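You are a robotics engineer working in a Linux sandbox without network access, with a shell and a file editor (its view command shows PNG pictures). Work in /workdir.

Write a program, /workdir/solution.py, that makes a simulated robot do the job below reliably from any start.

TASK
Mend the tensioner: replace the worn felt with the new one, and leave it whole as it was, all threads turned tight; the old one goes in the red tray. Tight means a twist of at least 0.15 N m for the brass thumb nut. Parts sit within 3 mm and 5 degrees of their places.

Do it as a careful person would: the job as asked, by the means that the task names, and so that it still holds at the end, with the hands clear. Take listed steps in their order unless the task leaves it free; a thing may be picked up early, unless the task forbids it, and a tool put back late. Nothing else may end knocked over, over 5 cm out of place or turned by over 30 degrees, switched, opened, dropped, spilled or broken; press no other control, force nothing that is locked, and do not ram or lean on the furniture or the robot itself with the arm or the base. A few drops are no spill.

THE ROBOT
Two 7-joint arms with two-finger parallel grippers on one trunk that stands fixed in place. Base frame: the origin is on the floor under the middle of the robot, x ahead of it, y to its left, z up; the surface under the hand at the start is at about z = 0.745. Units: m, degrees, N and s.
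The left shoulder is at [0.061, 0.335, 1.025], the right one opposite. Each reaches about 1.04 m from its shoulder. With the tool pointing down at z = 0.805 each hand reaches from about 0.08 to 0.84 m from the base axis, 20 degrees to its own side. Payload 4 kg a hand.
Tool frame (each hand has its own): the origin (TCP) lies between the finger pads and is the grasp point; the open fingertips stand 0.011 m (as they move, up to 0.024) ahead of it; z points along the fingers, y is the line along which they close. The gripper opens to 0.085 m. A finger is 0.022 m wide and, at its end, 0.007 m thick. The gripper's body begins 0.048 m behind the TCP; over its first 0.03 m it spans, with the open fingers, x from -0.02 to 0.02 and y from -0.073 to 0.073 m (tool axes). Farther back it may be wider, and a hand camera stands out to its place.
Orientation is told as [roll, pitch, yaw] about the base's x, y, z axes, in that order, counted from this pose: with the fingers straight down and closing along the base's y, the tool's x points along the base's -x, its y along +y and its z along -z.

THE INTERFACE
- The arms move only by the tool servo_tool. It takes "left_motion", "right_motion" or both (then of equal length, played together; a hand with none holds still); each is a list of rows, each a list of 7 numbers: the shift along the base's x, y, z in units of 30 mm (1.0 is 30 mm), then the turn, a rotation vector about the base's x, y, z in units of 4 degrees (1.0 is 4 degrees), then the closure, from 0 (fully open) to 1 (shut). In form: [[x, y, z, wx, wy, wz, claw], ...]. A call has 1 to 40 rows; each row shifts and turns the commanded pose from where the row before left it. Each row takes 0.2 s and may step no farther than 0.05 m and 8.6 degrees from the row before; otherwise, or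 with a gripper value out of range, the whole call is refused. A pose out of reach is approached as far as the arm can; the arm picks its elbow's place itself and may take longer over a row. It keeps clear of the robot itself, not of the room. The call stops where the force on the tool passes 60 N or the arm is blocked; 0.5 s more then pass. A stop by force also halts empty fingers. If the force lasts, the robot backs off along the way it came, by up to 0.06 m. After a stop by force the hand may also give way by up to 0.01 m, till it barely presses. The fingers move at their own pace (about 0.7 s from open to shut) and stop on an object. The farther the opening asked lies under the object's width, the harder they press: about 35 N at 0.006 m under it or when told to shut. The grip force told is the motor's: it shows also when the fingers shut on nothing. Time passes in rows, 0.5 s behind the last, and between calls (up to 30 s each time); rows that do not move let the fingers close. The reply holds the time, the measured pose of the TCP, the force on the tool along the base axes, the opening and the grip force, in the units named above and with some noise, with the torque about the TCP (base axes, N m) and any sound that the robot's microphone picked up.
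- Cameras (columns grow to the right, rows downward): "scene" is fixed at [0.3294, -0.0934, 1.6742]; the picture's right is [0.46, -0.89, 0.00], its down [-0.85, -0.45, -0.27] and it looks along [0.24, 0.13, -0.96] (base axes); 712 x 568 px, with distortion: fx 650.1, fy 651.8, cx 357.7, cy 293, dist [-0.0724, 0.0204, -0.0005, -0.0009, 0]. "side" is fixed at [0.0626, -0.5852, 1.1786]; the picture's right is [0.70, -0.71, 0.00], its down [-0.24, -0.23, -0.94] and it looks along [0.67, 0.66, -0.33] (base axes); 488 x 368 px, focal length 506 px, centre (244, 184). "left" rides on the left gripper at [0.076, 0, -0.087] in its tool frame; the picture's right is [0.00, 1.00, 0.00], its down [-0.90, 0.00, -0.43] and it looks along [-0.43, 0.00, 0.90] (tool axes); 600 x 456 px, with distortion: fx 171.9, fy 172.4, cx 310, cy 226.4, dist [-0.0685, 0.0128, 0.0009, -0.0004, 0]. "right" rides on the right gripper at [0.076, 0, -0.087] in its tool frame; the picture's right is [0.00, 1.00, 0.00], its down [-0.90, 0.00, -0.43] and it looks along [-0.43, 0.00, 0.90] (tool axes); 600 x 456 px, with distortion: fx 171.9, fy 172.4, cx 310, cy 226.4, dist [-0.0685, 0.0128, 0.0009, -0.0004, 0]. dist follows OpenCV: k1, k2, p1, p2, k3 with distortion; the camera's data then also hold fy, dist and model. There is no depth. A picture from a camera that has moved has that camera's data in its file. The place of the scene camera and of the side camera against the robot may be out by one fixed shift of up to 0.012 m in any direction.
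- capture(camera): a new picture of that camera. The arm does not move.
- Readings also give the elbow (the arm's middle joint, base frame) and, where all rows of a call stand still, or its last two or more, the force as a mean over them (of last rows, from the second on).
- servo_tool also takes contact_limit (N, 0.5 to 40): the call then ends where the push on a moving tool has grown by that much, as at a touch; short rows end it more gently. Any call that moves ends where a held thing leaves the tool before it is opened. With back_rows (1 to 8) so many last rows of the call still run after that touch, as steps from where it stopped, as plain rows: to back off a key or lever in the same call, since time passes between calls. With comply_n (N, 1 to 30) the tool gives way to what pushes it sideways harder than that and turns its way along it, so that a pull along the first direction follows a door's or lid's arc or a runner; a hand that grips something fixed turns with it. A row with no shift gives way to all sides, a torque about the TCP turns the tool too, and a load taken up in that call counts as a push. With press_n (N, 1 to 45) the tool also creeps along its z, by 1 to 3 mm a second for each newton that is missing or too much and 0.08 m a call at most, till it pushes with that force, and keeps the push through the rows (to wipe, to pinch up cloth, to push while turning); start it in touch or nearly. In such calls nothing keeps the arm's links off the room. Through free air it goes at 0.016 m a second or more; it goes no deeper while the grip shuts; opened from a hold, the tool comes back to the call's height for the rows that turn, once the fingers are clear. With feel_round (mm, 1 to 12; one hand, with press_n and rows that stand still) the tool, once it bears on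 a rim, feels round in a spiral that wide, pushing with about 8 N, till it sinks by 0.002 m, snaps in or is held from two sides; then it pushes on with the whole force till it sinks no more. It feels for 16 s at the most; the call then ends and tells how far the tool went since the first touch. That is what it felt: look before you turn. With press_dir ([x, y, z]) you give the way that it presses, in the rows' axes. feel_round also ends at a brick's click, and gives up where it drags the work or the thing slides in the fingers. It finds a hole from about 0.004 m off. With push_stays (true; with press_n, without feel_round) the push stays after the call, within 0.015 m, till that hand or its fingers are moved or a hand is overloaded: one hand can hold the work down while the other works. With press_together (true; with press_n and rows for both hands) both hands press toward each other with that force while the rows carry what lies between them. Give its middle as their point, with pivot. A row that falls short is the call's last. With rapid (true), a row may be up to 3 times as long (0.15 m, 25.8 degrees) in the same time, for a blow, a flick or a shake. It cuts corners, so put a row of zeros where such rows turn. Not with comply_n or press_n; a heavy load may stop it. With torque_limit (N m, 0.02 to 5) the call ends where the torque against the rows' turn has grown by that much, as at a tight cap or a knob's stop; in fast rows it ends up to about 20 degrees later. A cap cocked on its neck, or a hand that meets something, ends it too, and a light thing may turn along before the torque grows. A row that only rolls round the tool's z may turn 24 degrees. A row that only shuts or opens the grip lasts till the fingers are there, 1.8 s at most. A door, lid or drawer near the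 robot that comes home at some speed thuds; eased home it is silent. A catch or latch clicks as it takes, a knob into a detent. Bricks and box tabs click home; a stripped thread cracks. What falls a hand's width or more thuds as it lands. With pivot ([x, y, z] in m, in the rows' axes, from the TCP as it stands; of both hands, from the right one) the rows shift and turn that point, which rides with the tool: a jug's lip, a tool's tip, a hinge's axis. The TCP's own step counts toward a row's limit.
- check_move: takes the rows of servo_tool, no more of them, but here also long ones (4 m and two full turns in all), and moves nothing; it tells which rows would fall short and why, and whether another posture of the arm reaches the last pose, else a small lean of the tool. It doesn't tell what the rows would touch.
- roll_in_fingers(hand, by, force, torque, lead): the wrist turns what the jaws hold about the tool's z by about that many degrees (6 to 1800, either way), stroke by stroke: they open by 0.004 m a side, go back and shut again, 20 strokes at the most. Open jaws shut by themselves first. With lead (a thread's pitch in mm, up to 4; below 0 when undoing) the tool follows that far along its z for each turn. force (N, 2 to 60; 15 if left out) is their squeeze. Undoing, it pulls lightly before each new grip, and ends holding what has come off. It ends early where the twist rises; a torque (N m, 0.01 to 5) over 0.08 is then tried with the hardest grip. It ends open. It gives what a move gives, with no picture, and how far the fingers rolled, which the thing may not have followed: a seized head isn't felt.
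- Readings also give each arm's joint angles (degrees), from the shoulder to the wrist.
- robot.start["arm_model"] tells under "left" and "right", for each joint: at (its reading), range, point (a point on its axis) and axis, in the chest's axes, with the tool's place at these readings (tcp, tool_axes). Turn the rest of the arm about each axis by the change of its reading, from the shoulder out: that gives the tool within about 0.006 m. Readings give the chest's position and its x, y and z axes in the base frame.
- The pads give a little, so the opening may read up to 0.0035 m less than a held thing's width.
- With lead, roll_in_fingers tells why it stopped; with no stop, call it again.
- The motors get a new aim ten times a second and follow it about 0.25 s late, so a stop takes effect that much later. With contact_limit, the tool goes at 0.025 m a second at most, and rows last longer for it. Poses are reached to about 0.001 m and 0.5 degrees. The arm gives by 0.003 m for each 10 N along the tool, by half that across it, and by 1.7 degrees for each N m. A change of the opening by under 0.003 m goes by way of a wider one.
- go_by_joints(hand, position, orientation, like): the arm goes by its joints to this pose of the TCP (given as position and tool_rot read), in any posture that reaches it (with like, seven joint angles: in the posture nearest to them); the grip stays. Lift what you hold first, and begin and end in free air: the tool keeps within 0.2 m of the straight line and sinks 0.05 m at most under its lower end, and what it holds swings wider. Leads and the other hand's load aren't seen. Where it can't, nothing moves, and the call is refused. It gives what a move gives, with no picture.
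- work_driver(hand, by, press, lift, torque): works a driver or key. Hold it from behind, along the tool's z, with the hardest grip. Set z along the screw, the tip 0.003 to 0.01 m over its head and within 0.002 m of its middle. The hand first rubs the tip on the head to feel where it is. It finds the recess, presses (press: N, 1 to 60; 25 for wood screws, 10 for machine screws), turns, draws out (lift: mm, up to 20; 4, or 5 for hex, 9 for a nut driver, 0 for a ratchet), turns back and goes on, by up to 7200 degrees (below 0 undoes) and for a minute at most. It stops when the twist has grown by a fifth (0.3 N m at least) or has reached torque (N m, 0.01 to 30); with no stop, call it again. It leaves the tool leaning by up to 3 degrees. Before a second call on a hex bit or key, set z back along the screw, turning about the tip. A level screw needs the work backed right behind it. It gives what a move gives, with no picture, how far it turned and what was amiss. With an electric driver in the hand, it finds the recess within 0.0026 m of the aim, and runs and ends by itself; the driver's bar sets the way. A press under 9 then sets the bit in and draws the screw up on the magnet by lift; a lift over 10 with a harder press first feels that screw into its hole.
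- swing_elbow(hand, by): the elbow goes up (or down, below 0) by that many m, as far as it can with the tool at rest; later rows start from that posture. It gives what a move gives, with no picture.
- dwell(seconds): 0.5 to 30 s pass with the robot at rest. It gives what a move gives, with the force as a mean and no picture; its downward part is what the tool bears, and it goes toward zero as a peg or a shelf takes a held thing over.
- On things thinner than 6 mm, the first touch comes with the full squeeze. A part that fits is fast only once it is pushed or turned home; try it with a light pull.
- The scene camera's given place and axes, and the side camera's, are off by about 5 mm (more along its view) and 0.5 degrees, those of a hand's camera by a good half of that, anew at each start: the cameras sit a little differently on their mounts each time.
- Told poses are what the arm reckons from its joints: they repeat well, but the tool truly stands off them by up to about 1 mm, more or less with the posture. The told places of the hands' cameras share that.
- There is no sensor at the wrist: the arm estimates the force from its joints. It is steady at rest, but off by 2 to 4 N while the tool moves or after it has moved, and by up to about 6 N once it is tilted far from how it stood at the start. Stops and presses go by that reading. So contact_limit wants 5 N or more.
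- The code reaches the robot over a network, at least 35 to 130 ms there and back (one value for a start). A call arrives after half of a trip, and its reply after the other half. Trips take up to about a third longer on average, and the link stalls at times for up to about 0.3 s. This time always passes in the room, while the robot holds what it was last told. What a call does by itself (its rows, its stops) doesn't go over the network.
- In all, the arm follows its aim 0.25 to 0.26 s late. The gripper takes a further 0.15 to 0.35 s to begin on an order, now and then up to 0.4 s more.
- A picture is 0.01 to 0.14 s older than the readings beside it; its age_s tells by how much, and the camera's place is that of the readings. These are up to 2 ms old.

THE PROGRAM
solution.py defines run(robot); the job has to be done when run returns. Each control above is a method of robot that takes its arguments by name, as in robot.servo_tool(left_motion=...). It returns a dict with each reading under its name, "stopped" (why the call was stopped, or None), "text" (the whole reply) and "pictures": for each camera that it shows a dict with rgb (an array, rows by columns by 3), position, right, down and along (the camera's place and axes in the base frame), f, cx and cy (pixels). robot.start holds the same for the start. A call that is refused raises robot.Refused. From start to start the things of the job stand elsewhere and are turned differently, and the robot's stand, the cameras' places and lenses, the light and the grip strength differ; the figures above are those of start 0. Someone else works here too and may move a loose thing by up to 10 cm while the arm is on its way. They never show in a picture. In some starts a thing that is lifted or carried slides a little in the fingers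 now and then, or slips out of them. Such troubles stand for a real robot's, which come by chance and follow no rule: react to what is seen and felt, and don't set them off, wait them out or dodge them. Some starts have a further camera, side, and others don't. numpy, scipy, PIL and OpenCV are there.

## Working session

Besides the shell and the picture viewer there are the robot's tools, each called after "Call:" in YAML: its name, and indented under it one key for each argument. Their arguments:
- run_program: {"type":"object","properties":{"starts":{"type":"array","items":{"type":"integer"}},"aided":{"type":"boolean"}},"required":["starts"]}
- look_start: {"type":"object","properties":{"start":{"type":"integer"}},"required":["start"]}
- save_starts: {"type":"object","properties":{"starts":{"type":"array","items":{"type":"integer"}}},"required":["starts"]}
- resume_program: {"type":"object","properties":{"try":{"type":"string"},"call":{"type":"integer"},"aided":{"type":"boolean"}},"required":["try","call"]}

Start 0 reads:
clock: 0.0
left_position: [0.497, 0.2199, 1.0313]
left_tool_rot: [0.0, 0.0, 0.0]
left_force: [0.0, 0.0, 0.0]
left_torque: [0.0, 0.0, 0.0]
left_finger_gap: 0.0851
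left_grip_force: 0.1
left_joint angles: [9.3, 20.6, -6.8, 83.9, 2.5, 75.5, 163.7]
left_elbow: [0.207, 0.3121, 1.419]
right_position: [0.4989, -0.3353, 1.0312]
right_tool_rot: [0.0, -0.1, -0.1]
right_force: [0.0, 0.0, 0.0]
right_torque: [0.0, 0.0, 0.0]
right_finger_gap: 0.0851
right_grip_force: 0.0
right_joint angles: [-38.0, 29.8, -59.8, 85.1, 25.8, 79.9, 157.0]
right_elbow: [0.2161, -0.4619, 1.3931]
chest position: [0.0, 0.0004, 1.0248]
chest axes: [[1.0, 0.0, 0.0], [0.0, 1.0, 0.0], [0.0, 0.0, 1.0]]
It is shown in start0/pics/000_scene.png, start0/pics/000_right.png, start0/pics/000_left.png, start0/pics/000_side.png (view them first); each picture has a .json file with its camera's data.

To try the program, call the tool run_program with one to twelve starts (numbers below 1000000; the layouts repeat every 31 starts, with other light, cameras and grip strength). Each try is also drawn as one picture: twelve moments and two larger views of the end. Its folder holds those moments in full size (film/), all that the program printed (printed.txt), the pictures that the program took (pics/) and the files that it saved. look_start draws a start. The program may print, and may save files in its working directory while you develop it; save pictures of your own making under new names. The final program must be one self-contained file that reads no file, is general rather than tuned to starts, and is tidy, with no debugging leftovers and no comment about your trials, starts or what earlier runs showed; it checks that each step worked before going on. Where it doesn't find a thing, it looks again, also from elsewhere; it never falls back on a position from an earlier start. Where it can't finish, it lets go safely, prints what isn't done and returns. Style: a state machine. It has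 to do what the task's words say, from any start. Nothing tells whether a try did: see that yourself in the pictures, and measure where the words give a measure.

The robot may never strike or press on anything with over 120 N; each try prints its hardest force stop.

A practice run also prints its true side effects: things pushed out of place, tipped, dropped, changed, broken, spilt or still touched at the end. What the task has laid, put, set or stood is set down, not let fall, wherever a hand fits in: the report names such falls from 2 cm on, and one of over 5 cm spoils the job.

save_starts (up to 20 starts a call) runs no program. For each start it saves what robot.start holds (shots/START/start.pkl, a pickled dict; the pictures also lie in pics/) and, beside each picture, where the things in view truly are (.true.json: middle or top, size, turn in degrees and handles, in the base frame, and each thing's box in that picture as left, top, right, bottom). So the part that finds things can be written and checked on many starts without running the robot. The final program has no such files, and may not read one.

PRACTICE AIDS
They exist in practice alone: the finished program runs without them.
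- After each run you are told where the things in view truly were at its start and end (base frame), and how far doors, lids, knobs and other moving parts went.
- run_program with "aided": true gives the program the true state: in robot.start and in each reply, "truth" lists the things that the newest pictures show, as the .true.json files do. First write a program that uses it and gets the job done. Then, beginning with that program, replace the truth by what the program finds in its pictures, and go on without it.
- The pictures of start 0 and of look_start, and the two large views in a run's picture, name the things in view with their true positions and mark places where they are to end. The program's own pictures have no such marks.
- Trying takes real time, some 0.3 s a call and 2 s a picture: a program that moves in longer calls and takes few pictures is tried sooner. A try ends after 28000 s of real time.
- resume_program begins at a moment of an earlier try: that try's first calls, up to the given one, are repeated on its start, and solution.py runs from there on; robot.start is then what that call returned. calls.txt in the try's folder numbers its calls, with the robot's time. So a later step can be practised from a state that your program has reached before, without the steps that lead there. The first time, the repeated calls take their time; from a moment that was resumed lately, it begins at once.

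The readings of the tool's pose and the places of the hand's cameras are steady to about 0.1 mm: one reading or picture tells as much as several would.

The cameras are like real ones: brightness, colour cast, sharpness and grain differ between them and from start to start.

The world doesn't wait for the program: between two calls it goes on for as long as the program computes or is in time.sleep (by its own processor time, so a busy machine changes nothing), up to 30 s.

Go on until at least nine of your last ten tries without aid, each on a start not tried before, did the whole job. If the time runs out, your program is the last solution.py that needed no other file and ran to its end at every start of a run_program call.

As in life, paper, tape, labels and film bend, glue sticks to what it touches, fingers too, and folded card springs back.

```bash
cd /workdir; ls -laR . | head -50; cat start0/pics/*.json; nproc; python3 -c "import cv2, scipy, numpy; print(cv2.__version__, scipy.__version__, numpy.__version__)"
```

```text
.:
total 16
drwxr-xr-x  4 agent agent 4096 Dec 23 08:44 .
drwxr-xr-x 22 root  root  4096 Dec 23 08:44 ..
drwxr-xr-x  2 agent agent 4096 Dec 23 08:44 pics
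drwxr-xr-x  3 agent agent 4096 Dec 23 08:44 start0

./pics:
total 8
drwxr-xr-x 2 agent agent 4096 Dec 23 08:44 .
drwxr-xr-x 4 agent agent 4096 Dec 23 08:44 ..

./start0:
total 12
drwxr-xr-x 3 agent agent 4096 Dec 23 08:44 .
drwxr-xr-x 4 agent agent 4096 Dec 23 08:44 ..
drwxr-xr-x 2 agent agent 4096 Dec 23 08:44 pics

./start0/pics:
total 1488
drwxr-xr-x 2 agent agent   4096 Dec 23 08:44 .
drwxr-xr-x 3 agent agent   4096 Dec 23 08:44 ..
-rw-r--r-- 1 agent agent    269 Jan  1  1970 000_left.json
-rw-r--r-- 1 agent agent 290714 Jan  1  1970 000_left.png
-rw-r--r-- 1 agent agent    275 Jan  1  1970 000_right.json
-rw-r--r-- 1 agent agent 412203 Jan  1  1970 000_right.png
-rw-r--r-- 1 agent agent    279 Jan  1  1970 000_scene.json
-rw-r--r-- 1 agent agent 523034 Jan  1  1970 000_scene.png
-rw-r--r-- 1 agent agent    198 Jan  1  1970 000_side.json
-rw-r--r-- 1 agent agent 268539 Jan  1  1970 000_side.png
{"position": [0.4205, 0.2199, 1.1176], "right": [-0.0007, 1.0, 0.0], "down": [0.902, 0.0006, 0.4319], "along": [0.4319, 0.0003, -0.902], "f": 171.9, "cx": 310.0, "cy": 226.4, "fy": 172.4, "dist": [-0.0685, 0.0128, 0.0009, -0.0004, 0], "model": "radial", "age_s": 0.039}{"position": [0.4229, -0.3351, 1.1173], "right": [-0.0004, 1.0, 0.0001], "down": [0.9018, 0.0003, 0.4323], "along": [0.4323, 0.0003, -0.9018], "f": 171.9, "cx": 310.0, "cy": 226.4, "fy": 172.4, "dist": [-0.0685, 0.0128, 0.0009, -0.0004, 0], "model": "radial", "age_s": 0.053}{"position": [0.3294, -0.0934, 1.6742], "right": [0.4633, -0.8862, 0.0], "down": [-0.8523, -0.4456, -0.2737], "along": [0.2426, 0.1268, -0.9618], "f": 650.1, "cx": 357.7, "cy": 293.0, "fy": 651.8, "dist": [-0.0724, 0.0204, -0.0005, -0.0009, 0], "model": "radial", "age_s": 0.024}{"position": [0.0626, -0.5852, 1.1786], "right": [0.7011, -0.713,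 0.0], "down": [-0.2362, -0.2323, -0.9435], "along": [0.6728, 0.6615, -0.3313], "f": 505.5, "cx": 244.0, "cy": 184.0, "age_s": 0.033}2
4.12.0 1.16.1 2.3.5
```

View /workdir/start0/pics/000_scene.png

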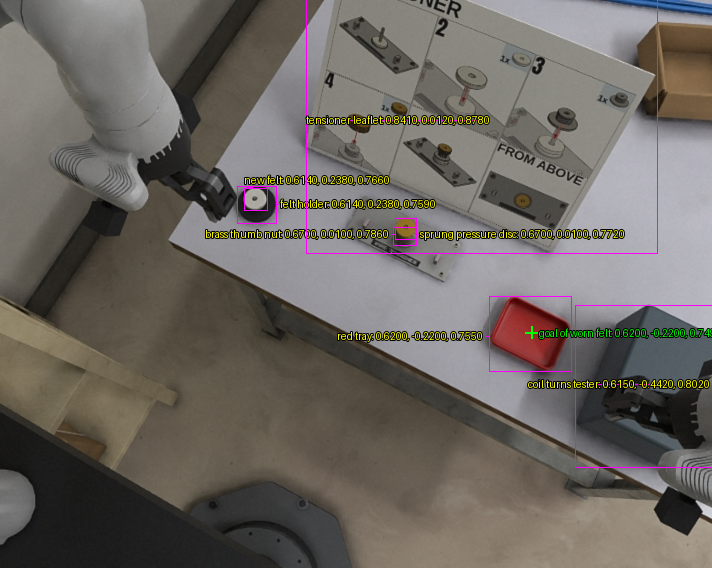

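View /workdir/start0/pics/000_right.png

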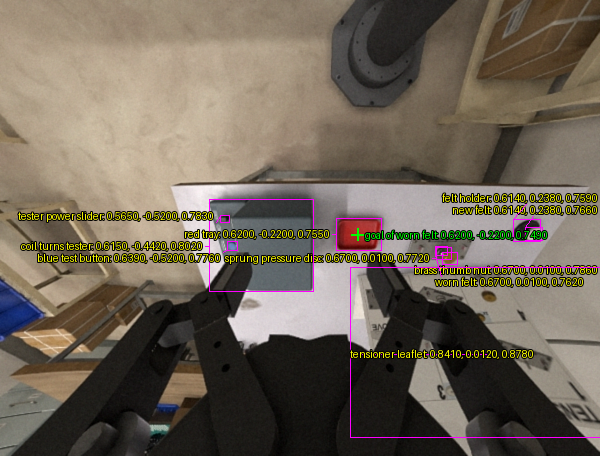

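View /workdir/start0/pics/000_left.png

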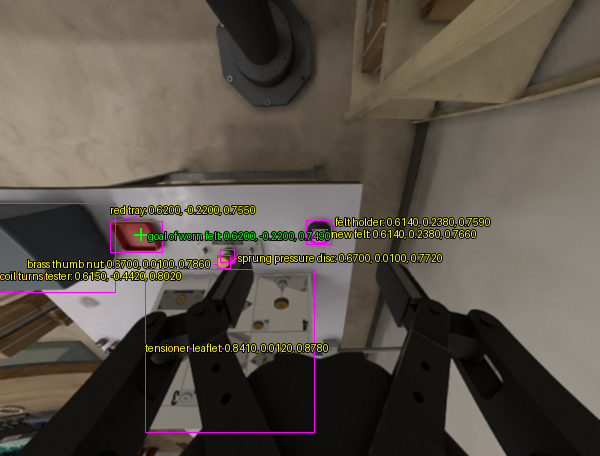

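View /workdir/start0/pics/000_side.png

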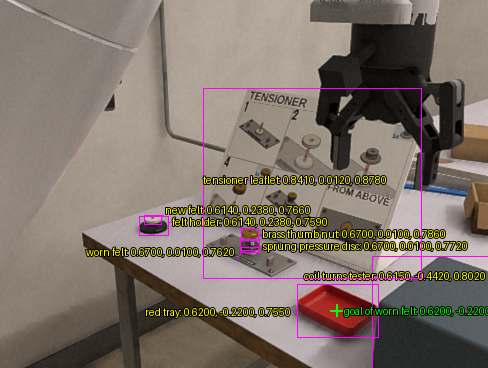

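Call:
save_starts:
  starts: [0,1,2,3,4,5,6,7,8,9,10,11,12,13,14,15]

```text
shots/0: start.pkl, pics/000_scene.true.json, pics/000_right.true.json, pics/000_left.true.json, pics/000_side.true.json
shots/1: start.pkl, pics/000_scene.true.json, pics/000_right.true.json, pics/000_left.true.json, pics/000_side.true.json
shots/2: start.pkl, pics/000_scene.true.json, pics/000_right.true.json, pics/000_left.true.json, pics/000_side.true.json
shots/3: start.pkl, pics/000_scene.true.json, pics/000_right.true.json, pics/000_left.true.json, pics/000_side.true.json
shots/4: start.pkl, pics/000_scene.true.json, pics/000_right.true.json, pics/000_left.true.json, pics/000_side.true.json
shots/5: start.pkl, pics/000_scene.true.json, pics/000_right.true.json, pics/000_left.true.json, pics/000_side.true.json
shots/6: start.pkl, pics/000_scene.true.json, pics/000_right.true.json, pics/000_left.true.json, pics/000_side.true.json
shots/7: start.pkl, pics/000_scene.true.json, pics/000_right.true.json, pics/000_left.true.json, pics/000_side.true.json
shots/8: start.pkl, pics/000_scene.true.json, pics/000_right.true.json, pics/000_left.true.json, pics/000_side.true.json
shots/9: start.pkl, pics/000_scene.true.json, pics/000_right.true.json, pics/000_left.true.json, pics/000_side.true.json
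shots/10: start.pkl, pics/000_scene.true.json, pics/000_right.true.json, pics/000_left.true.json, pics/000_side.true.json
shots/11: start.pkl, pics/000_scene.true.json, pics/000_right.true.json, pics/000_left.true.json, pics/000_side.true.json
shots/12: start.pkl, pics/000_scene.true.json, pics/000_right.true.json, pics/000_left.true.json, pics/000_side.true.json
shots/13: start.pkl, pics/000_scene.true.json, pics/000_right.true.json, pics/000_left.true.json, pics/000_side.true.json
shots/14: start.pkl, pics/000_scene.true.json, pics/000_right.true.json, pics/000_left.true.json, pics/000_side.true.json
shots/15: start.pkl, pics/000_scene.true.json, pics/000_right.true.json, pics/000_left.true.json, pics/000_side.true.json
```

Call:
save_starts:
  starts: [16,17,18,19,20,21,22,23,24,25,26,27,28,29,30]

```text
shots/16: start.pkl, pics/000_scene.true.json, pics/000_right.true.json, pics/000_left.true.json, pics/000_side.true.json
shots/17: start.pkl, pics/000_scene.true.json, pics/000_right.true.json, pics/000_left.true.json, pics/000_side.true.json
shots/18: start.pkl, pics/000_scene.true.json, pics/000_right.true.json, pics/000_left.true.json, pics/000_side.true.json
shots/19: start.pkl, pics/000_scene.true.json, pics/000_right.true.json, pics/000_left.true.json, pics/000_side.true.json
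shots/20: start.pkl, pics/000_scene.true.json, pics/000_right.true.json, pics/000_left.true.json, pics/000_side.true.json
shots/21: start.pkl, pics/000_scene.true.json, pics/000_right.true.json, pics/000_left.true.json, pics/000_side.true.json
shots/22: start.pkl, pics/000_scene.true.json, pics/000_right.true.json, pics/000_left.true.json, pics/000_side.true.json
shots/23: start.pkl, pics/000_scene.true.json, pics/000_right.true.json, pics/000_left.true.json, pics/000_side.true.json
shots/24: start.pkl, pics/000_scene.true.json, pics/000_right.true.json, pics/000_left.true.json, pics/000_side.true.json
shots/25: start.pkl, pics/000_scene.true.json, pics/000_right.true.json, pics/000_left.true.json, pics/000_side.true.json
shots/26: start.pkl, pics/000_scene.true.json, pics/000_right.true.json, pics/000_left.true.json, pics/000_side.true.json
shots/27: start.pkl, pics/000_scene.true.json, pics/000_right.true.json, pics/000_left.true.json, pics/000_side.true.json
shots/28: start.pkl, pics/000_scene.true.json, pics/000_right.true.json, pics/000_left.true.json, pics/000_side.true.json
shots/29: start.pkl, pics/000_scene.true.json, pics/000_right.true.json, pics/000_left.true.json, pics/000_side.true.json
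shots/30: start.pkl, pics/000_scene.true.json, pics/000_right.true.json, pics/000_left.true.json, pics/000_side.true.json
```

```bash
cd /workdir; ls -R shots/0; cat shots/0/pics/000_scene.true.json; echo; cat shots/0/pics/000_side.true.json; python3 -c "
import pickle
d=pickle.load(open('shots/0/start.pkl','rb'))
for k,v in d.items():
    if k=='pictures':
        for c,p in v.items(): print(c,{a:(b if a!='rgb' else b.shape) for a,b in p.items()})
    else: print(k,repr(v))
"
```

```text
shots/0:
pics
start.pkl

shots/0/pics:
000_left.json
000_left.png
000_left.true.json
000_right.json
000_right.png
000_right.true.json
000_scene.json
000_scene.png
000_scene.true.json
000_side.json
000_side.png
000_side.true.json
{"time_s": 0.0, "things": [{"name": "new felt", "centre": [0.614, 0.238, 0.766], "size": [0.034, 0.034, 0.006], "yaw": -72.0, "tilt": 0, "foot_top_z": [0.763, 0.769], "box": [244, 188, 267, 210]}, {"name": "sprung pressure disc", "centre": [0.67, 0.01, 0.772], "size": [0.036, 0.036, 0.015], "yaw": -90.0, "tilt": 0, "foot_top_z": [0.765, 0.78], "box": [393, 227, 416, 245]}, {"name": "brass thumb nut", "centre": [0.67, 0.01, 0.786], "size": [0.03, 0.03, 0.013], "yaw": -90.0, "tilt": 0, "foot_top_z": [0.78, 0.793], "box": [395, 218, 416, 239]}, {"name": "worn felt", "centre": [0.67, 0.01, 0.762], "size": [0.034, 0.034, 0.006], "yaw": -90.0, "tilt": 0, "foot_top_z": [0.759, 0.765]}, {"name": "scrap dish", "top": [0.62, -0.22, 0.749], "size": [0.094, 0.074], "yaw": -90.0}, {"name": "coil turns tester", "centre": [0.615, -0.442, 0.802], "size": [0.17, 0.225, 0.115], "yaw": 0.0, "tilt": 0, "foot_top_z": [0.745, 0.86], "box": [575, 305, 727, 467]}, {"name": "felt holder", "centre": [0.614, 0.238, 0.759], "size": [0.06, 0.06, 0.028], "yaw": -72.0, "tilt": 0, "foot_top_z":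 [0.745, 0.773], "box": [237, 186, 276, 223]}, {"name": "tester power slider", "centre": [0.565, -0.52, 0.783], "handles": [[0.565, -0.52, 0.786]], "moves": "slides", "axis": [1.0, 0.0, 0.0], "now": 0.0, "shut_open": [0.0, 0.018]}, {"name": "red tray", "centre": [0.62, -0.22, 0.755], "size": [0.1, 0.08, 0.02], "yaw": -90.0, "tilt": 0, "foot_top_z": [0.745, 0.765], "box": [489, 296, 571, 371]}, {"name": "blue test button", "centre": [0.639, -0.52, 0.776], "handles": [[0.639, -0.52, 0.78]], "moves": "slides", "axis": [0.0, 0.0, -1.0], "now": -0.0, "shut_open": [0.0, 0.003]}, {"name": "tensioner leaflet", "centre": [0.841, 0.012, 0.878], "size": [0.42, 0.193, 0.265], "yaw": -87.0, "tilt": 0, "foot_top_z": [0.745, 1.01], "box": [306, -7, 657, 253]}]}
{"time_s": 0.0, "things": [{"name": "new felt", "centre": [0.614, 0.238, 0.766], "size": [0.034, 0.034, 0.006], "yaw": -72.0, "tilt": 0, "foot_top_z": [0.763, 0.769], "box": [144, 215, 161, 224]}, {"name": "sprung pressure disc", "centre": [0.67, 0.01, 0.772], "size": [0.036, 0.036, 0.015], "yaw": -90.0, "tilt": 0, "foot_top_z": [0.765, 0.78], "box": [240, 239, 259, 250]}, {"name": "brass thumb nut", "centre": [0.67, 0.01, 0.786], "size": [0.03, 0.03, 0.013], "yaw": -90.0, "tilt": 0, "foot_top_z": [0.78, 0.793], "box": [241, 228, 258, 240]}, {"name": "worn felt", "centre": [0.67, 0.01, 0.762], "size": [0.034, 0.034, 0.006], "yaw": -90.0, "tilt": 0, "foot_top_z": [0.759, 0.765], "box": [241, 247, 259, 252]}, {"name": "scrap dish", "top": [0.62, -0.22, 0.749], "size": [0.094, 0.074], "yaw": -90.0}, {"name": "coil turns tester", "centre": [0.615, -0.442, 0.802], "size": [0.17, 0.225, 0.115], "yaw": 0.0, "tilt": 0, "foot_top_z": [0.745, 0.86], "box": [372, 256, 488, 368]}, {"name": "felt holder", "centre": [0.614, 0.238, 0.759], "size":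 [0.06, 0.06, 0.028], "yaw": -72.0, "tilt": 0, "foot_top_z": [0.745, 0.773], "box": [139, 216, 168, 235]}, {"name": "tester power slider", "centre": [0.565, -0.52, 0.783], "handles": [[0.565, -0.52, 0.786]], "moves": "slides", "axis": [1.0, 0.0, 0.0], "now": 0.0, "shut_open": [0.0, 0.018]}, {"name": "red tray", "centre": [0.62, -0.22, 0.755], "size": [0.1, 0.08, 0.02], "yaw": -90.0, "tilt": 0, "foot_top_z": [0.745, 0.765], "box": [297, 284, 378, 337]}, {"name": "blue test button", "centre": [0.639, -0.52, 0.776], "handles": [[0.639, -0.52, 0.78]], "moves": "slides", "axis": [0.0, 0.0, -1.0], "now": -0.0, "shut_open": [0.0, 0.003]}, {"name": "tensioner leaflet", "centre": [0.841, 0.012, 0.878], "size": [0.42, 0.193, 0.265], "yaw": -87.0, "tilt": 0, "foot_top_z": [0.745, 1.01], "box": [203, 88, 421, 278]}]}stopped None
text 'clock: 0.0\nleft_position: [0.497, 0.2199, 1.0313]\nleft_tool_rot: [0.0, 0.0, 0.0]\nleft_force: [0.0, 0.0, 0.0]\nleft_torque: [0.0, 0.0, 0.0]\nleft_finger_gap: 0.0851\nleft_grip_force: 0.1\nleft_joint angles: [9.3, 20.6, -6.8, 83.9, 2.5, 75.5, 163.7]\nleft_elbow: [0.207, 0.3121, 1.419]\nright_position: [0.4989, -0.3353, 1.0312]\nright_tool_rot: [0.0, -0.1, -0.1]\nright_force: [0.0, 0.0, 0.0]\nright_torque: [0.0, 0.0, 0.0]\nright_finger_gap: 0.0851\nright_grip_force: 0.0\nright_joint angles: [-38.0, 29.8, -59.8, 85.1, 25.8, 79.9, 157.0]\nright_elbow: [0.2161, -0.4619, 1.3931]\nchest position: [0.0, 0.0004, 1.0248]\nchest axes: [[1.0, 0.0, 0.0], [0.0, 1.0, 0.0], [0.0, 0.0, 1.0]]'
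clock 0.0
left_position [0.497, 0.2199, 1.0313]
left_tool_rot [0.0, 0.0, 0.0]
left_force [0.0, 0.0, 0.0]
left_torque [0.0, 0.0, 0.0]
left_finger_gap 0.0851
left_grip_force 0.1
left_joint angles [9.3, 20.6, -6.8, 83.9, 2.5, 75.5, 163.7]
left_elbow [0.207, 0.3121, 1.419]
right_position [0.4989, -0.3353, 1.0312]
right_tool_rot [0.0, -0.1, -0.1]
right_force [0.0, 0.0, 0.0]
right_torque [0.0, 0.0, 0.0]
right_finger_gap 0.0851
right_grip_force 0.0
right_joint angles [-38.0, 29.8, -59.8, 85.1, 25.8, 79.9, 157.0]
right_elbow [0.2161, -0.4619, 1.3931]
chest position [0.0, 0.0004, 1.0248]
chest axes [[1.0, 0.0, 0.0], [0.0, 1.0, 0.0], [0.0, 0.0, 1.0]]
scene {'position': array([ 0.3294, -0.0934,  1.6742]), 'right': array([ 0.4633, -0.8862,  0.    ]), 'down': array([-0.8523, -0.4456, -0.2737]), 'along': array([ 0.2426,  0.1268, -0.9618]), 'f': 650.1, 'cx': 357.7, 'cy': 293.0, 'fy': 651.8, 'dist': array([-0.0724,  0.0204, -0.0005, -0.0009,  0.    ]), 'model': 'radial', 'age_s': 0.024, 'rgb': (568, 712, 3)}
right {'position': array([ 0.4229, -0.3351,  1.1173]), 'right': array([-4.e-04,  1.e+00,  1.e-04]), 'down': array([9.018e-01, 3.000e-04, 4.323e-01]), 'along': array([ 4.323e-01,  3.000e-04, -9.018e-01]), 'f': 171.9, 'cx': 310.0, 'cy': 226.4, 'fy': 172.4, 'dist': array([-0.0685,  0.0128,  0.0009, -0.0004,  0.    ]), 'model': 'radial', 'age_s': 0.053, 'rgb': (456, 600, 3)}
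left {'position': array([0.4205, 0.2199, 1.1176]), 'right': array([-7.e-04,  1.e+00,  0.e+00]), 'down': array([9.020e-01, 6.000e-04, 4.319e-01]), 'along': array([ 4.319e-01,  3.000e-04, -9.020e-01]), 'f': 171.9, 'cx': 310.0, 'cy': 226.4, 'fy': 172.4, 'dist': array([-0.0685,  0.0128,  0.0009, -0.0004,  0.    ]), 'model': 'radial', 'age_s': 0.039, 'rgb': (456, 600, 3)}
side {'position': array([ 0.0626, -0.5852,  1.1786]), 'right': array([ 0.7011, -0.713 ,  0.    ]), 'down': array([-0.2362, -0.2323, -0.9435]), 'along': array([ 0.6728,  0.6615, -0.3313]), 'f': 505.5, 'cx': 244.0, 'cy': 184.0, 'age_s': 0.033, 'rgb': (368, 488, 3)}
arm_model {'left': {'at': [9.34, 20.64, -6.8, 83.94, 2.51, 75.54, 163.72], 'range': [[-175.0, 175.0], [-126.0, 126.0], [-175.0, 175.0], [2.0, 145.0], [-175.0, 175.0], [-117.0, 117.0], [-175.0, 175.0]], 'point': [[0.06, 0.33, -0.1284], [0.0609, 0.3353, 0.0], [0.1351, 0.3296, 0.1969], [0.2066, 0.3114, 0.394], [0.3985, 0.2485, 0.3423], [0.4969, 0.2195, 0.3159], [0.497, 0.2194, 0.1484]], 'axis': [[0.0, 0.0, -1.0], [0.1622, 0.9868, 0.0], [0.3479, -0.0572, 0.9358], [0.2705, 0.9618, -0.0418], [0.9294, -0.2722, -0.2494], [0.2812, 0.9597, 0.0006], [0.0005, 0.0005, -1.0]], 'slides': [False, False, False, False, False, False, False], 'tcp': [0.497, 0.2195, 0.0064], 'tool_axes': [[-1.0, 0.0008, -0.0005], [0.0008, 1.0, 0.0005], [0.0005, 0.0005, -1.0]]}, 'right': {'at': [-37.98, 29.75, -59.77, 85.06, 25.81, 79.9, 156.98], 'range': [[-175.0, 175.0], [-126.0, 126.0], [-175.0, 175.0], [2.0, 145.0], [-175.0, 175.0], [-117.0, 117.0], [-175.0, 175.0]], 'point': [[0.06, -0.33, -0.1284], [0.0567, -0.3342, 0.0], [0.1351, -0.4035, 0.1826], [0.2156, -0.4623, 0.368], [0.4028, -0.3767, 0.3345], [0.4987, -0.3359, 0.316], [0.4989, -0.3356, 0.1486]], 'axis': [[0.0, 0.0, 1.0], [0.6153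, 0.7883, 0.0], [-0.3912, 0.3054, -0.8682], [-0.2815, 0.8584, 0.4288], [-0.9067, -0.3842, 0.1741], [-0.3902, 0.9207, 0.0], [-0.0012, -0.0005, 1.0]], 'slides': [False, False, False, False, False, False, False], 'tcp': [0.499, -0.3355, 0.0065], 'tool_axes': [[-1.0, 0.0009, -0.0012], [0.0009, 1.0, 0.0005], [0.0012, 0.0005, -1.0]]}}
```

```bash
cd /workdir; cat > summ.py <<'EOF'
import json,pickle,glob,numpy as np
for s in range(31):
    th={}
    for f in glob.glob(f'shots/{s}/pics/*.true.json'):
        for t in json.load(open(f))['things']: th[t['name']]=t
    d=pickle.load(open(f'shots/{s}/start.pkl','rb'))
    print('---',s,list(d['pictures']),d['left_position'],d['right_position'],d['chest position'], d['left_tool_rot'])
    for n in sorted(th):
        t=th[n]
        print('   ',n,t.get('centre',t.get('top')),t.get('size'),t.get('yaw'),t.get('foot_top_z'))
EOF
python3 summ.py | head -170
```

```text
--- 0 ['scene', 'right', 'left', 'side'] [0.497, 0.2199, 1.0313] [0.4989, -0.3353, 1.0312] [0.0, 0.0004, 1.0248] [0.0, 0.0, 0.0]
    blue test button [0.639, -0.52, 0.776] None None None
    brass thumb nut [0.67, 0.01, 0.786] [0.03, 0.03, 0.013] -90.0 [0.78, 0.793]
    coil turns tester [0.615, -0.442, 0.802] [0.17, 0.225, 0.115] 0.0 [0.745, 0.86]
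    felt holder [0.614, 0.238, 0.759] [0.06, 0.06, 0.028] -72.0 [0.745, 0.773]
    new felt [0.614, 0.238, 0.766] [0.034, 0.034, 0.006] -72.0 [0.763, 0.769]
    red tray [0.62, -0.22, 0.755] [0.1, 0.08, 0.02] -90.0 [0.745, 0.765]
    scrap dish [0.62, -0.22, 0.749] [0.094, 0.074] -90.0 None
    sprung pressure disc [0.67, 0.01, 0.772] [0.036, 0.036, 0.015] -90.0 [0.765, 0.78]
    tensioner leaflet [0.841, 0.012, 0.878] [0.42, 0.193, 0.265] -87.0 [0.745, 1.01]
    tester power slider [0.565, -0.52, 0.783] None None None
    worn felt [0.67, 0.01, 0.762] [0.034, 0.034, 0.006] -90.0 [0.759, 0.765]
--- 1 ['scene', 'right', 'left', 'side'] [0.4697, 0.2734, 1.0592] [0.5101, -0.1865, 1.0215] [0.0, 0.0001, 1.0247] [0.0, 0.0, 0.0]
    brass thumb nut [0.72, 0.06, 0.786] [0.03, 0.03, 0.013] -90.0 [0.78, 0.793]
    coil turns tester [0.665, -0.393, 0.802] [0.17, 0.225, 0.115] 0.0 [0.745, 0.86]
    felt holder [0.702, 0.292, 0.759] [0.06, 0.06, 0.028] -104.0 [0.745, 0.773]
    new felt [0.702, 0.292, 0.766] [0.034, 0.034, 0.006] -104.0 [0.763, 0.769]
    red tray [0.67, -0.17, 0.755] [0.1, 0.08, 0.02] -90.0 [0.745, 0.765]
    scrap dish [0.67, -0.17, 0.749] [0.094, 0.074] -90.0 None
    sprung pressure disc [0.72, 0.06, 0.772] [0.036, 0.036, 0.015] -90.0 [0.765, 0.78]
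    tester power slider [0.615, -0.47, 0.783] None None None
    worn felt [0.72, 0.06, 0.762] [0.034, 0.034, 0.006] -90.0 [0.759, 0.765]
--- 2 ['scene', 'right', 'left', 'side'] [0.5444, 0.3201, 1.0315] [0.4431, -0.1227, 1.0705] [0.0001, -0.0001, 1.0248] [0.0, 0.0, 0.0]
    brass thumb nut [0.72, 0.06, 0.786] [0.03, 0.03, 0.013] -90.0 [0.78, 0.793]
    coil turns tester [0.665, -0.393, 0.802] [0.17, 0.225, 0.115] 0.0 [0.745, 0.86]
    felt holder [0.686, 0.207, 0.759] [0.06, 0.06, 0.028] -63.0 [0.745, 0.773]
    new felt [0.686, 0.207, 0.766] [0.034, 0.034, 0.006] -63.0 [0.763, 0.769]
    red tray [0.63, 0.055, 0.755] [0.1, 0.08, 0.02] -94.0 [0.745, 0.765]
    scrap dish [0.63, 0.055, 0.749] [0.094, 0.074] -94.0 None
    sprung pressure disc [0.72, 0.06, 0.772] [0.036, 0.036, 0.015] -90.0 [0.765, 0.78]
    tensioner leaflet [0.886, 0.115, 0.878] [0.42, 0.193, 0.265] -82.0 [0.745, 1.01]
    worn felt [0.72, 0.06, 0.762] [0.034, 0.034, 0.006] -90.0 [0.759, 0.765]
--- 3 ['scene', 'right', 'left', 'side'] [0.4846, 0.2459, 1.0785] [0.5202, -0.1552, 1.0322] [-0.0, 0.0001, 1.0247] [0.1, -0.1, 0.0]
    brass thumb nut [0.72, 0.06, 0.786] [0.03, 0.03, 0.013] -90.0 [0.78, 0.793]
    coil turns tester [0.665, -0.393, 0.802] [0.17, 0.225, 0.115] 0.0 [0.745, 0.86]
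    felt holder [0.698, 0.235, 0.759] [0.06, 0.06, 0.028] -61.0 [0.745, 0.773]
    new felt [0.698, 0.235, 0.766] [0.034, 0.034, 0.006] -61.0 [0.763, 0.769]
    red tray [0.67, -0.17, 0.755] [0.1, 0.08, 0.02] -90.0 [0.745, 0.765]
    scrap dish [0.67, -0.17, 0.749] [0.094, 0.074] -90.0 None
    sprung pressure disc [0.72, 0.06, 0.772] [0.036, 0.036, 0.015] -90.0 [0.765, 0.78]
    worn felt [0.72, 0.06, 0.762] [0.034, 0.034, 0.006] -90.0 [0.759, 0.765]
--- 4 ['scene', 'right', 'left', 'side'] [0.4588, 0.3594, 1.103] [0.3755, -0.02, 1.0971] [-0.0001, -0.0001, 1.0247] [0.1, 0.0, -0.2]
    brass thumb nut [0.62, 0.16, 0.786] [0.03, 0.03, 0.013] -90.0 [0.78, 0.793]
    coil turns tester [0.565, -0.292, 0.802] [0.17, 0.225, 0.115] 0.0 [0.745, 0.86]
    felt holder [0.673, 0.411, 0.759] [0.06, 0.06, 0.028] -103.0 [0.745, 0.773]
    new felt [0.673, 0.411, 0.766] [0.034, 0.034, 0.006] -103.0 [0.763, 0.769]
    red tray [0.57, -0.07, 0.755] [0.1, 0.08, 0.02] -90.0 [0.745, 0.765]
    scrap dish [0.57, -0.07, 0.749] [0.094, 0.074] -90.0 None
    sprung pressure disc [0.62, 0.16, 0.772] [0.036, 0.036, 0.015] -90.0 [0.765, 0.78]
    worn felt [0.62, 0.16, 0.762] [0.034, 0.034, 0.006] -90.0 [0.759, 0.765]
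--- 5 ['scene', 'right', 'left', 'side'] [0.5019, 0.3754, 1.0351] [0.5303, -0.1201, 1.0021] [0.0001, 0.0, 1.0246] [0.0, -0.1, -0.1]
    brass thumb nut [0.67, 0.11, 0.786] [0.03, 0.03, 0.013] -90.0 [0.78, 0.793]
    coil turns tester [0.615, -0.343, 0.802] [0.17, 0.225, 0.115] 0.0 [0.745, 0.86]
    felt holder [0.63, 0.289, 0.759] [0.06, 0.06, 0.028] -59.0 [0.745, 0.773]
    new felt [0.63, 0.289, 0.766] [0.034, 0.034, 0.006] -59.0 [0.763, 0.769]
    red tray [0.62, -0.12, 0.755] [0.1, 0.08, 0.02] -90.0 [0.745, 0.765]
    scrap dish [0.62, -0.12, 0.749] [0.094, 0.074] -90.0 None
    sprung pressure disc [0.67, 0.11, 0.772] [0.036, 0.036, 0.015] -90.0 [0.765, 0.78]
    worn felt [0.67, 0.11, 0.762] [0.034, 0.034, 0.006] -90.0 [0.759, 0.765]
--- 6 ['scene', 'right', 'left', 'side'] [0.5306, 0.1151, 1.0045] [0.4743, -0.3919, 1.0021] [-0.0002, 0.0001, 1.0248] [0.0, 0.1, 0.1]
    brass thumb nut [0.693, -0.254, 0.786] [0.03, 0.03, 0.013] -135.0 [0.78, 0.793]
    coil turns tester [0.334, -0.536, 0.802] [0.17, 0.225, 0.115] -45.0 [0.745, 0.86]
    felt holder [0.784, -0.015, 0.759] [0.06, 0.06, 0.028] -103.0 [0.745, 0.773]
    new felt [0.784, -0.015, 0.766] [0.034, 0.034, 0.006] -103.0 [0.763, 0.769]
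    red tray [0.706, -0.106, 0.755] [0.1, 0.08, 0.02] 120.0 [0.745, 0.765]
    scrap dish [0.706, -0.106, 0.749] [0.094, 0.074] 120.0 None
    sprung pressure disc [0.693, -0.254, 0.772] [0.036, 0.036, 0.015] -135.0 [0.765, 0.78]
    tensioner leaflet [0.872, -0.323, 0.878] [0.42, 0.193, 0.265] -134.0 [0.745, 1.01]
    tester power slider [0.244, -0.555, 0.783] None None None
    worn felt [0.693, -0.254, 0.762] [0.034, 0.034, 0.006] -135.0 [0.759, 0.765]
--- 7 ['scene', 'right', 'left', 'side'] [0.5299, 0.336, 1.0386] [0.5004, -0.2107, 1.0565] [-0.0, 0.0002, 1.0249] [0.0, 0.0, 0.0]
    blue test button [0.589, -0.47, 0.776] None None None
    brass thumb nut [0.62, 0.06, 0.786] [0.03, 0.03, 0.013] -90.0 [0.78, 0.793]
    coil turns tester [0.565, -0.393, 0.802] [0.17, 0.225, 0.115] 0.0 [0.745, 0.86]
    felt holder [0.582, 0.29, 0.759] [0.06, 0.06, 0.028] -66.0 [0.745, 0.773]
    new felt [0.582, 0.29, 0.766] [0.034, 0.034, 0.006] -66.0 [0.763, 0.769]
    red tray [0.57, -0.17, 0.755] [0.1, 0.08, 0.02] -90.0 [0.745, 0.765]
    scrap dish [0.57, -0.17, 0.749] [0.094, 0.074] -90.0 None
    sprung pressure disc [0.62, 0.06, 0.772] [0.036, 0.036, 0.015] -90.0 [0.765, 0.78]
    tester power slider [0.515, -0.47, 0.783] None None None
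    worn felt [0.62, 0.06, 0.762] [0.034, 0.034, 0.006] -90.0 [0.759, 0.765]
--- 8 ['scene', 'right', 'left', 'side'] [0.4996, 0.2143, 1.0393] [0.4989, -0.3356, 0.9837] [-0.0, 0.0002, 1.0248] [0.0, 0.1, 0.0]
    blue test button [0.639, -0.52, 0.776] None None None
    brass thumb nut [0.67, 0.01, 0.786] [0.03, 0.03, 0.013] -90.0 [0.78, 0.793]
    coil turns tester [0.615, -0.442, 0.802] [0.17, 0.225, 0.115] 0.0 [0.745, 0.86]
    felt holder [0.691, 0.188, 0.759] [0.06, 0.06, 0.028] -86.0 [0.745, 0.773]
    new felt [0.691, 0.188, 0.766] [0.034, 0.034, 0.006] -86.0 [0.763, 0.769]
    red tray [0.62, -0.22, 0.755] [0.1, 0.08, 0.02] -90.0 [0.745, 0.765]
    scrap dish [0.62, -0.22, 0.749] [0.094, 0.074] -90.0 None
    sprung pressure disc [0.67, 0.01, 0.772] [0.036, 0.036, 0.015] -90.0 [0.765, 0.78]
    tester power slider [0.565, -0.52, 0.783] None None None
    worn felt [0.67, 0.01, 0.762] [0.034, 0.034, 0.006] -90.0 [0.759, 0.765]
--- 9 ['scene', 'right', 'left', 'side'] [0.3974, 0.2309, 1.1043] [0.4451, -0.1161, 1.0903] [0.0001, -0.0001, 1.0247] [0.0, 0.0, 0.0]
    brass thumb nut [0.72, 0.11, 0.786] [0.03, 0.03, 0.013] -90.0 [0.78, 0.793]
    coil turns tester [0.665, -0.343, 0.802] [0.17, 0.225, 0.115] 0.0 [0.745, 0.86]
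    felt holder [0.658, 0.296, 0.759] [0.06, 0.06, 0.028] -99.0 [0.745, 0.773]
    new felt [0.658, 0.296, 0.766] [0.034, 0.034, 0.006] -99.0 [0.763, 0.769]
    red tray [0.67, -0.12, 0.755] [0.1, 0.08, 0.02] -90.0 [0.745, 0.765]
    scrap dish [0.67, -0.12, 0.749] [0.094, 0.074] -90.0 None
    sprung pressure disc [0.72, 0.11, 0.772] [0.036, 0.036, 0.015] -90.0 [0.765, 0.78]
    worn felt [0.72, 0.11, 0.762] [0.034, 0.034, 0.006] -90.0 [0.759, 0.765]
--- 10 ['scene', 'right', 'left', 'side'] [0.5407, 0.2224, 1.0053] [0.4994, -0.3363, 1.0056] [0.0001, 0.0003, 1.025] [0.0, 0.0, 0.1]
    blue test button [0.639, -0.52, 0.776] None None None
    brass thumb nut [0.67, 0.01, 0.786] [0.03, 0.03, 0.013] -90.0 [0.78, 0.793]
    coil turns tester [0.615, -0.442, 0.802] [0.17, 0.225, 0.115] 0.0 [0.745, 0.86]
    felt holder [0.571, 0.222, 0.759] [0.06, 0.06, 0.028] -85.0 [0.745, 0.773]
    new felt [0.571, 0.222, 0.766] [0.034, 0.034, 0.006] -85.0 [0.763, 0.769]
    red tray [0.62, -0.22, 0.755] [0.1, 0.08, 0.02] -90.0 [0.745, 0.765]
    scrap dish [0.62, -0.22, 0.749] [0.094, 0.074] -90.0 None
    sprung pressure disc [0.67, 0.01, 0.772] [0.036, 0.036, 0.015] -90.0 [0.765, 0.78]
    tensioner leaflet [0.846, 0.053, 0.878] [0.42, 0.193, 0.265] -96.0 [0.745, 1.01]
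    tester power slider [0.565, -0.52, 0.783] None None None
    worn felt [0.67, 0.01, 0.762] [0.034, 0.034, 0.006] -90.0 [0.759, 0.765]
--- 11 ['scene', 'right', 'left', 'side'] [0.4741, 0.35, 1.0026] [0.3751, -0.0382, 1.028] [0.0001, 0.0, 1.0247] [0.0, 0.0, 0.0]
    brass thumb nut [0.67, 0.16, 0.786] [0.03, 0.03, 0.013] -90.0 [0.78, 0.793]
    coil turns tester [0.615, -0.292, 0.802] [0.17, 0.225, 0.115] 0.0 [0.745, 0.86]
    felt holder [0.601, 0.413, 0.759] [0.06, 0.06, 0.028] -68.0 [0.745, 0.773]
    new felt [0.601, 0.413, 0.766] [0.034, 0.034, 0.006] -68.0 [0.763, 0.769]
    red tray [0.62, -0.07, 0.755] [0.1, 0.08, 0.02] -90.0 [0.745, 0.765]
    scrap dish [0.62, -0.07, 0.749] [0.094, 0.074] -90.0 None
    sprung pressure disc [0.67, 0.16, 0.772] [0.036, 0.036, 0.015] -90.0 [0.765, 0.78]
    tensioner leaflet [0.853, 0.186, 0.878] [0.42, 0.193, 0.265] -101.0 [0.745, 1.01]
    worn felt [0.67, 0.16, 0.762] [0.034, 0.034, 0.006] -90.0 [0.759, 0.765]
--- 12 ['scene', 'right', 'left', 'side'] [0.4239, 0.4618, 1.0959] [0.3753, -0.0236, 1.1051] [0.0, -0.0001, 1.0249] [0.0, 0.0, 0.0]
    brass thumb nut [0.67, 0.16, 0.786] [0.03, 0.03, 0.013] -90.0 [0.78, 0.793]
    felt holder [0.583, 0.422, 0.759] [0.06, 0.06, 0.028] -99.0 [0.745, 0.773]
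    new felt [0.583, 0.422, 0.766] [0.034, 0.034, 0.006] -99.0 [0.763, 0.769]
    red tray [0.571, 0.222, 0.755] [0.1, 0.08, 0.02] -91.0 [0.745, 0.765]
    scrap dish [0.571, 0.222, 0.749] [0.094, 0.074] -91.0 None
    sprung pressure disc [0.67, 0.16, 0.772] [0.036, 0.036, 0.015] -90.0 [0.765, 0.78]
    worn felt [0.67, 0.16, 0.762] [0.034, 0.034, 0.006] -90.0 [0.759, 0.765]
--- 13 ['scene', 'right', 'left', 'side'] [0.4092, 0.2096, 1.0804] [0.4335, -0.1517, 1.062] [-0.0001, -0.0001, 1.0248] [0.0, 0.0, 0.0]
    brass thumb nut [0.72, 0.06, 0.786] [0.03, 0.03, 0.013] -90.0 [0.78, 0.793]
    coil turns tester [0.665, -0.392, 0.802] [0.17, 0.225, 0.115] 0.0 [0.745, 0.86]
    felt holder [0.667, 0.282, 0.759] [0.06, 0.06, 0.028] -124.0 [0.745, 0.773]
    new felt [0.667, 0.282, 0.766] [0.034, 0.034, 0.006] -124.0 [0.763, 0.769]
    red tray [0.67, -0.17, 0.755] [0.1, 0.08, 0.02] -90.0 [0.745, 0.765]
    scrap dish [0.67, -0.17, 0.749] [0.094, 0.074] -90.0 None
    sprung pressure disc [0.72, 0.06, 0.772] [0.036, 0.036, 0.015] -90.0 [0.765, 0.78]
--- 14 ['scene', 'right', 'left', 'side'] [0.4416, 0.3152, 1.0716] [0.4425, -0.124, 1.0528] [0.0001, -0.0001, 1.0248] [0.0, 0.1, 0.0]
    brass thumb nut [0.72, 0.06, 0.786] [0.03, 0.03, 0.013] -90.0 [0.78, 0.793]
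    coil turns tester [0.665, -0.393, 0.802] [0.17, 0.225, 0.115] 0.0 [0.745, 0.86]
    felt holder [0.605, 0.216, 0.759] [0.06, 0.06, 0.028] -81.0 [0.745, 0.773]
    new felt [0.605, 0.216, 0.766] [0.034, 0.034, 0.006] -81.0 [0.763, 0.769]
    red tray [0.622, 0.045, 0.755] [0.1, 0.08, 0.02] -128.0 [0.745, 0.765]
    scrap dish [0.622, 0.045, 0.749] [0.094, 0.074] -128.0 None
    sprung pressure disc [0.72, 0.06, 0.772] [0.036, 0.036, 0.015] -90.0 [0.765, 0.78]
    worn felt [0.72, 0.06, 0.762] [0.034, 0.034, 0.006] -90.0 [0.759, 0.765]
--- 15 ['scene', 'right', 'left', 'side'] [0.4411, 0.1302, 1.0687] [0.499, -0.3352, 0.9831] [-0.0, 0.0003, 1.0247] [0.0, 0.0, 0.0]
    blue test button [0.639, -0.52, 0.776] None None None
    brass thumb nut [0.67, 0.01, 0.786] [0.03, 0.03, 0.013] -90.0 [0.78, 0.793]
    coil turns tester [0.615, -0.442, 0.802] [0.17, 0.225, 0.115] 0.0 [0.745, 0.86]
    felt holder [0.563, 0.117, 0.759] [0.06, 0.06, 0.028] -115.0 [0.745, 0.773]
    new felt [0.563, 0.117, 0.766] [0.034, 0.034, 0.006] -115.0 [0.763, 0.769]
    red tray [0.62, -0.22, 0.755] [0.1, 0.08, 0.02] -90.0 [0.745, 0.765]
    scrap dish [0.62, -0.22, 0.749] [0.094, 0.074] -90.0 None
    sprung pressure disc [0.67, 0.01, 0.772] [0.036, 0.036, 0.015] -90.0 [0.765, 0.78]
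    tester power slider [0.565, -0.52, 0.783] None None None
    worn felt [0.67, 0.01, 0.762] [0.034, 0.034, 0.006] -90.0 [0.759, 0.765]
--- 16 ['scene', 'right', 'left', 'side'] [0.4721, 0.2689, 1.0599] [0.4401, -0.133, 1.0533] [-0.0, 0.0001, 1.0248] [0.0, 0.0, 0.0]
    brass thumb nut [0.72, 0.06, 0.786] [0.03, 0.03, 0.013] -90.0 [0.78, 0.793]
    coil turns tester [0.665, -0.393, 0.802] [0.17, 0.225, 0.115] 0.0 [0.745, 0.86]
    felt holder [0.696, 0.218, 0.759] [0.06, 0.06, 0.028] -80.0 [0.745, 0.773]
    new felt [0.696, 0.218, 0.766] [0.034, 0.034, 0.006] -80.0 [0.763, 0.769]
    red tray [0.67, -0.17, 0.755] [0.1, 0.08, 0.02] -90.0 [0.745, 0.765]
    scrap dish [0.67, -0.17, 0.749] [0.094, 0.074] -90.0 None
    sprung pressure disc [0.72, 0.06, 0.772] [0.036, 0.036, 0.015] -90.0 [0.765, 0.78]
    worn felt [0.72, 0.06, 0.762] [0.034, 0.034, 0.006] -90.0 [0.759, 0.765]
--- 17 ['scene', 'right', 'left', 'side'] [0.4346, 0.3267, 1.0787] [0.4541, -0.0716, 1.088] [0.0001, 0.0001, 1.0249] [-0.1, -0.1, 0.1]
    brass thumb nut [0.72, 0.16, 0.786] [0.03, 0.03, 0.013] -90.0 [0.78, 0.793]Traceback (most recent call last):
  File "/workdir/summ.py", line 10, in <module>
    print('   ',n,t.get('centre',t.get('top')),t.get('size'),t.get('yaw'),t.get('foot_top_z'))
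    ~~~~~^^^^^^^^^^^^^^^^^^^^^^^^^^^^^^^^^^^^^^^^^^^^^^^^^^^^^^^^^^^^^^^^^^^^^^^^^^^^^^^^^^^^^
BrokenPipeError: [Errno 32] Broken pipe
```

```bash
cd /workdir; mkdir -p v; python3 -c "
from PIL import Image
import pickle
for k in range(3):
    W=Image.new('RGB',(4*500,3*400))
    for i in range(12):
        s=k*12+i
        if s>30: break
        d=pickle.load(open(f'shots/{s}/start.pkl','rb'))
        W.paste(Image.fromarray(d['pictures']['scene']['rgb']).resize((500,400)),((i%4)*500,(i//4)*400))
    W.save(f'v/scenes{k}.png')
d=pickle.load(open(f'shots/0/start.pkl','rb'))
Image.fromarray(d['pictures']['scene']['rgb']).crop((220,0,670,300)).resize((1800,1200),Image.LANCZOS).save('v/a.png')
"
```

```text
(no output)
```

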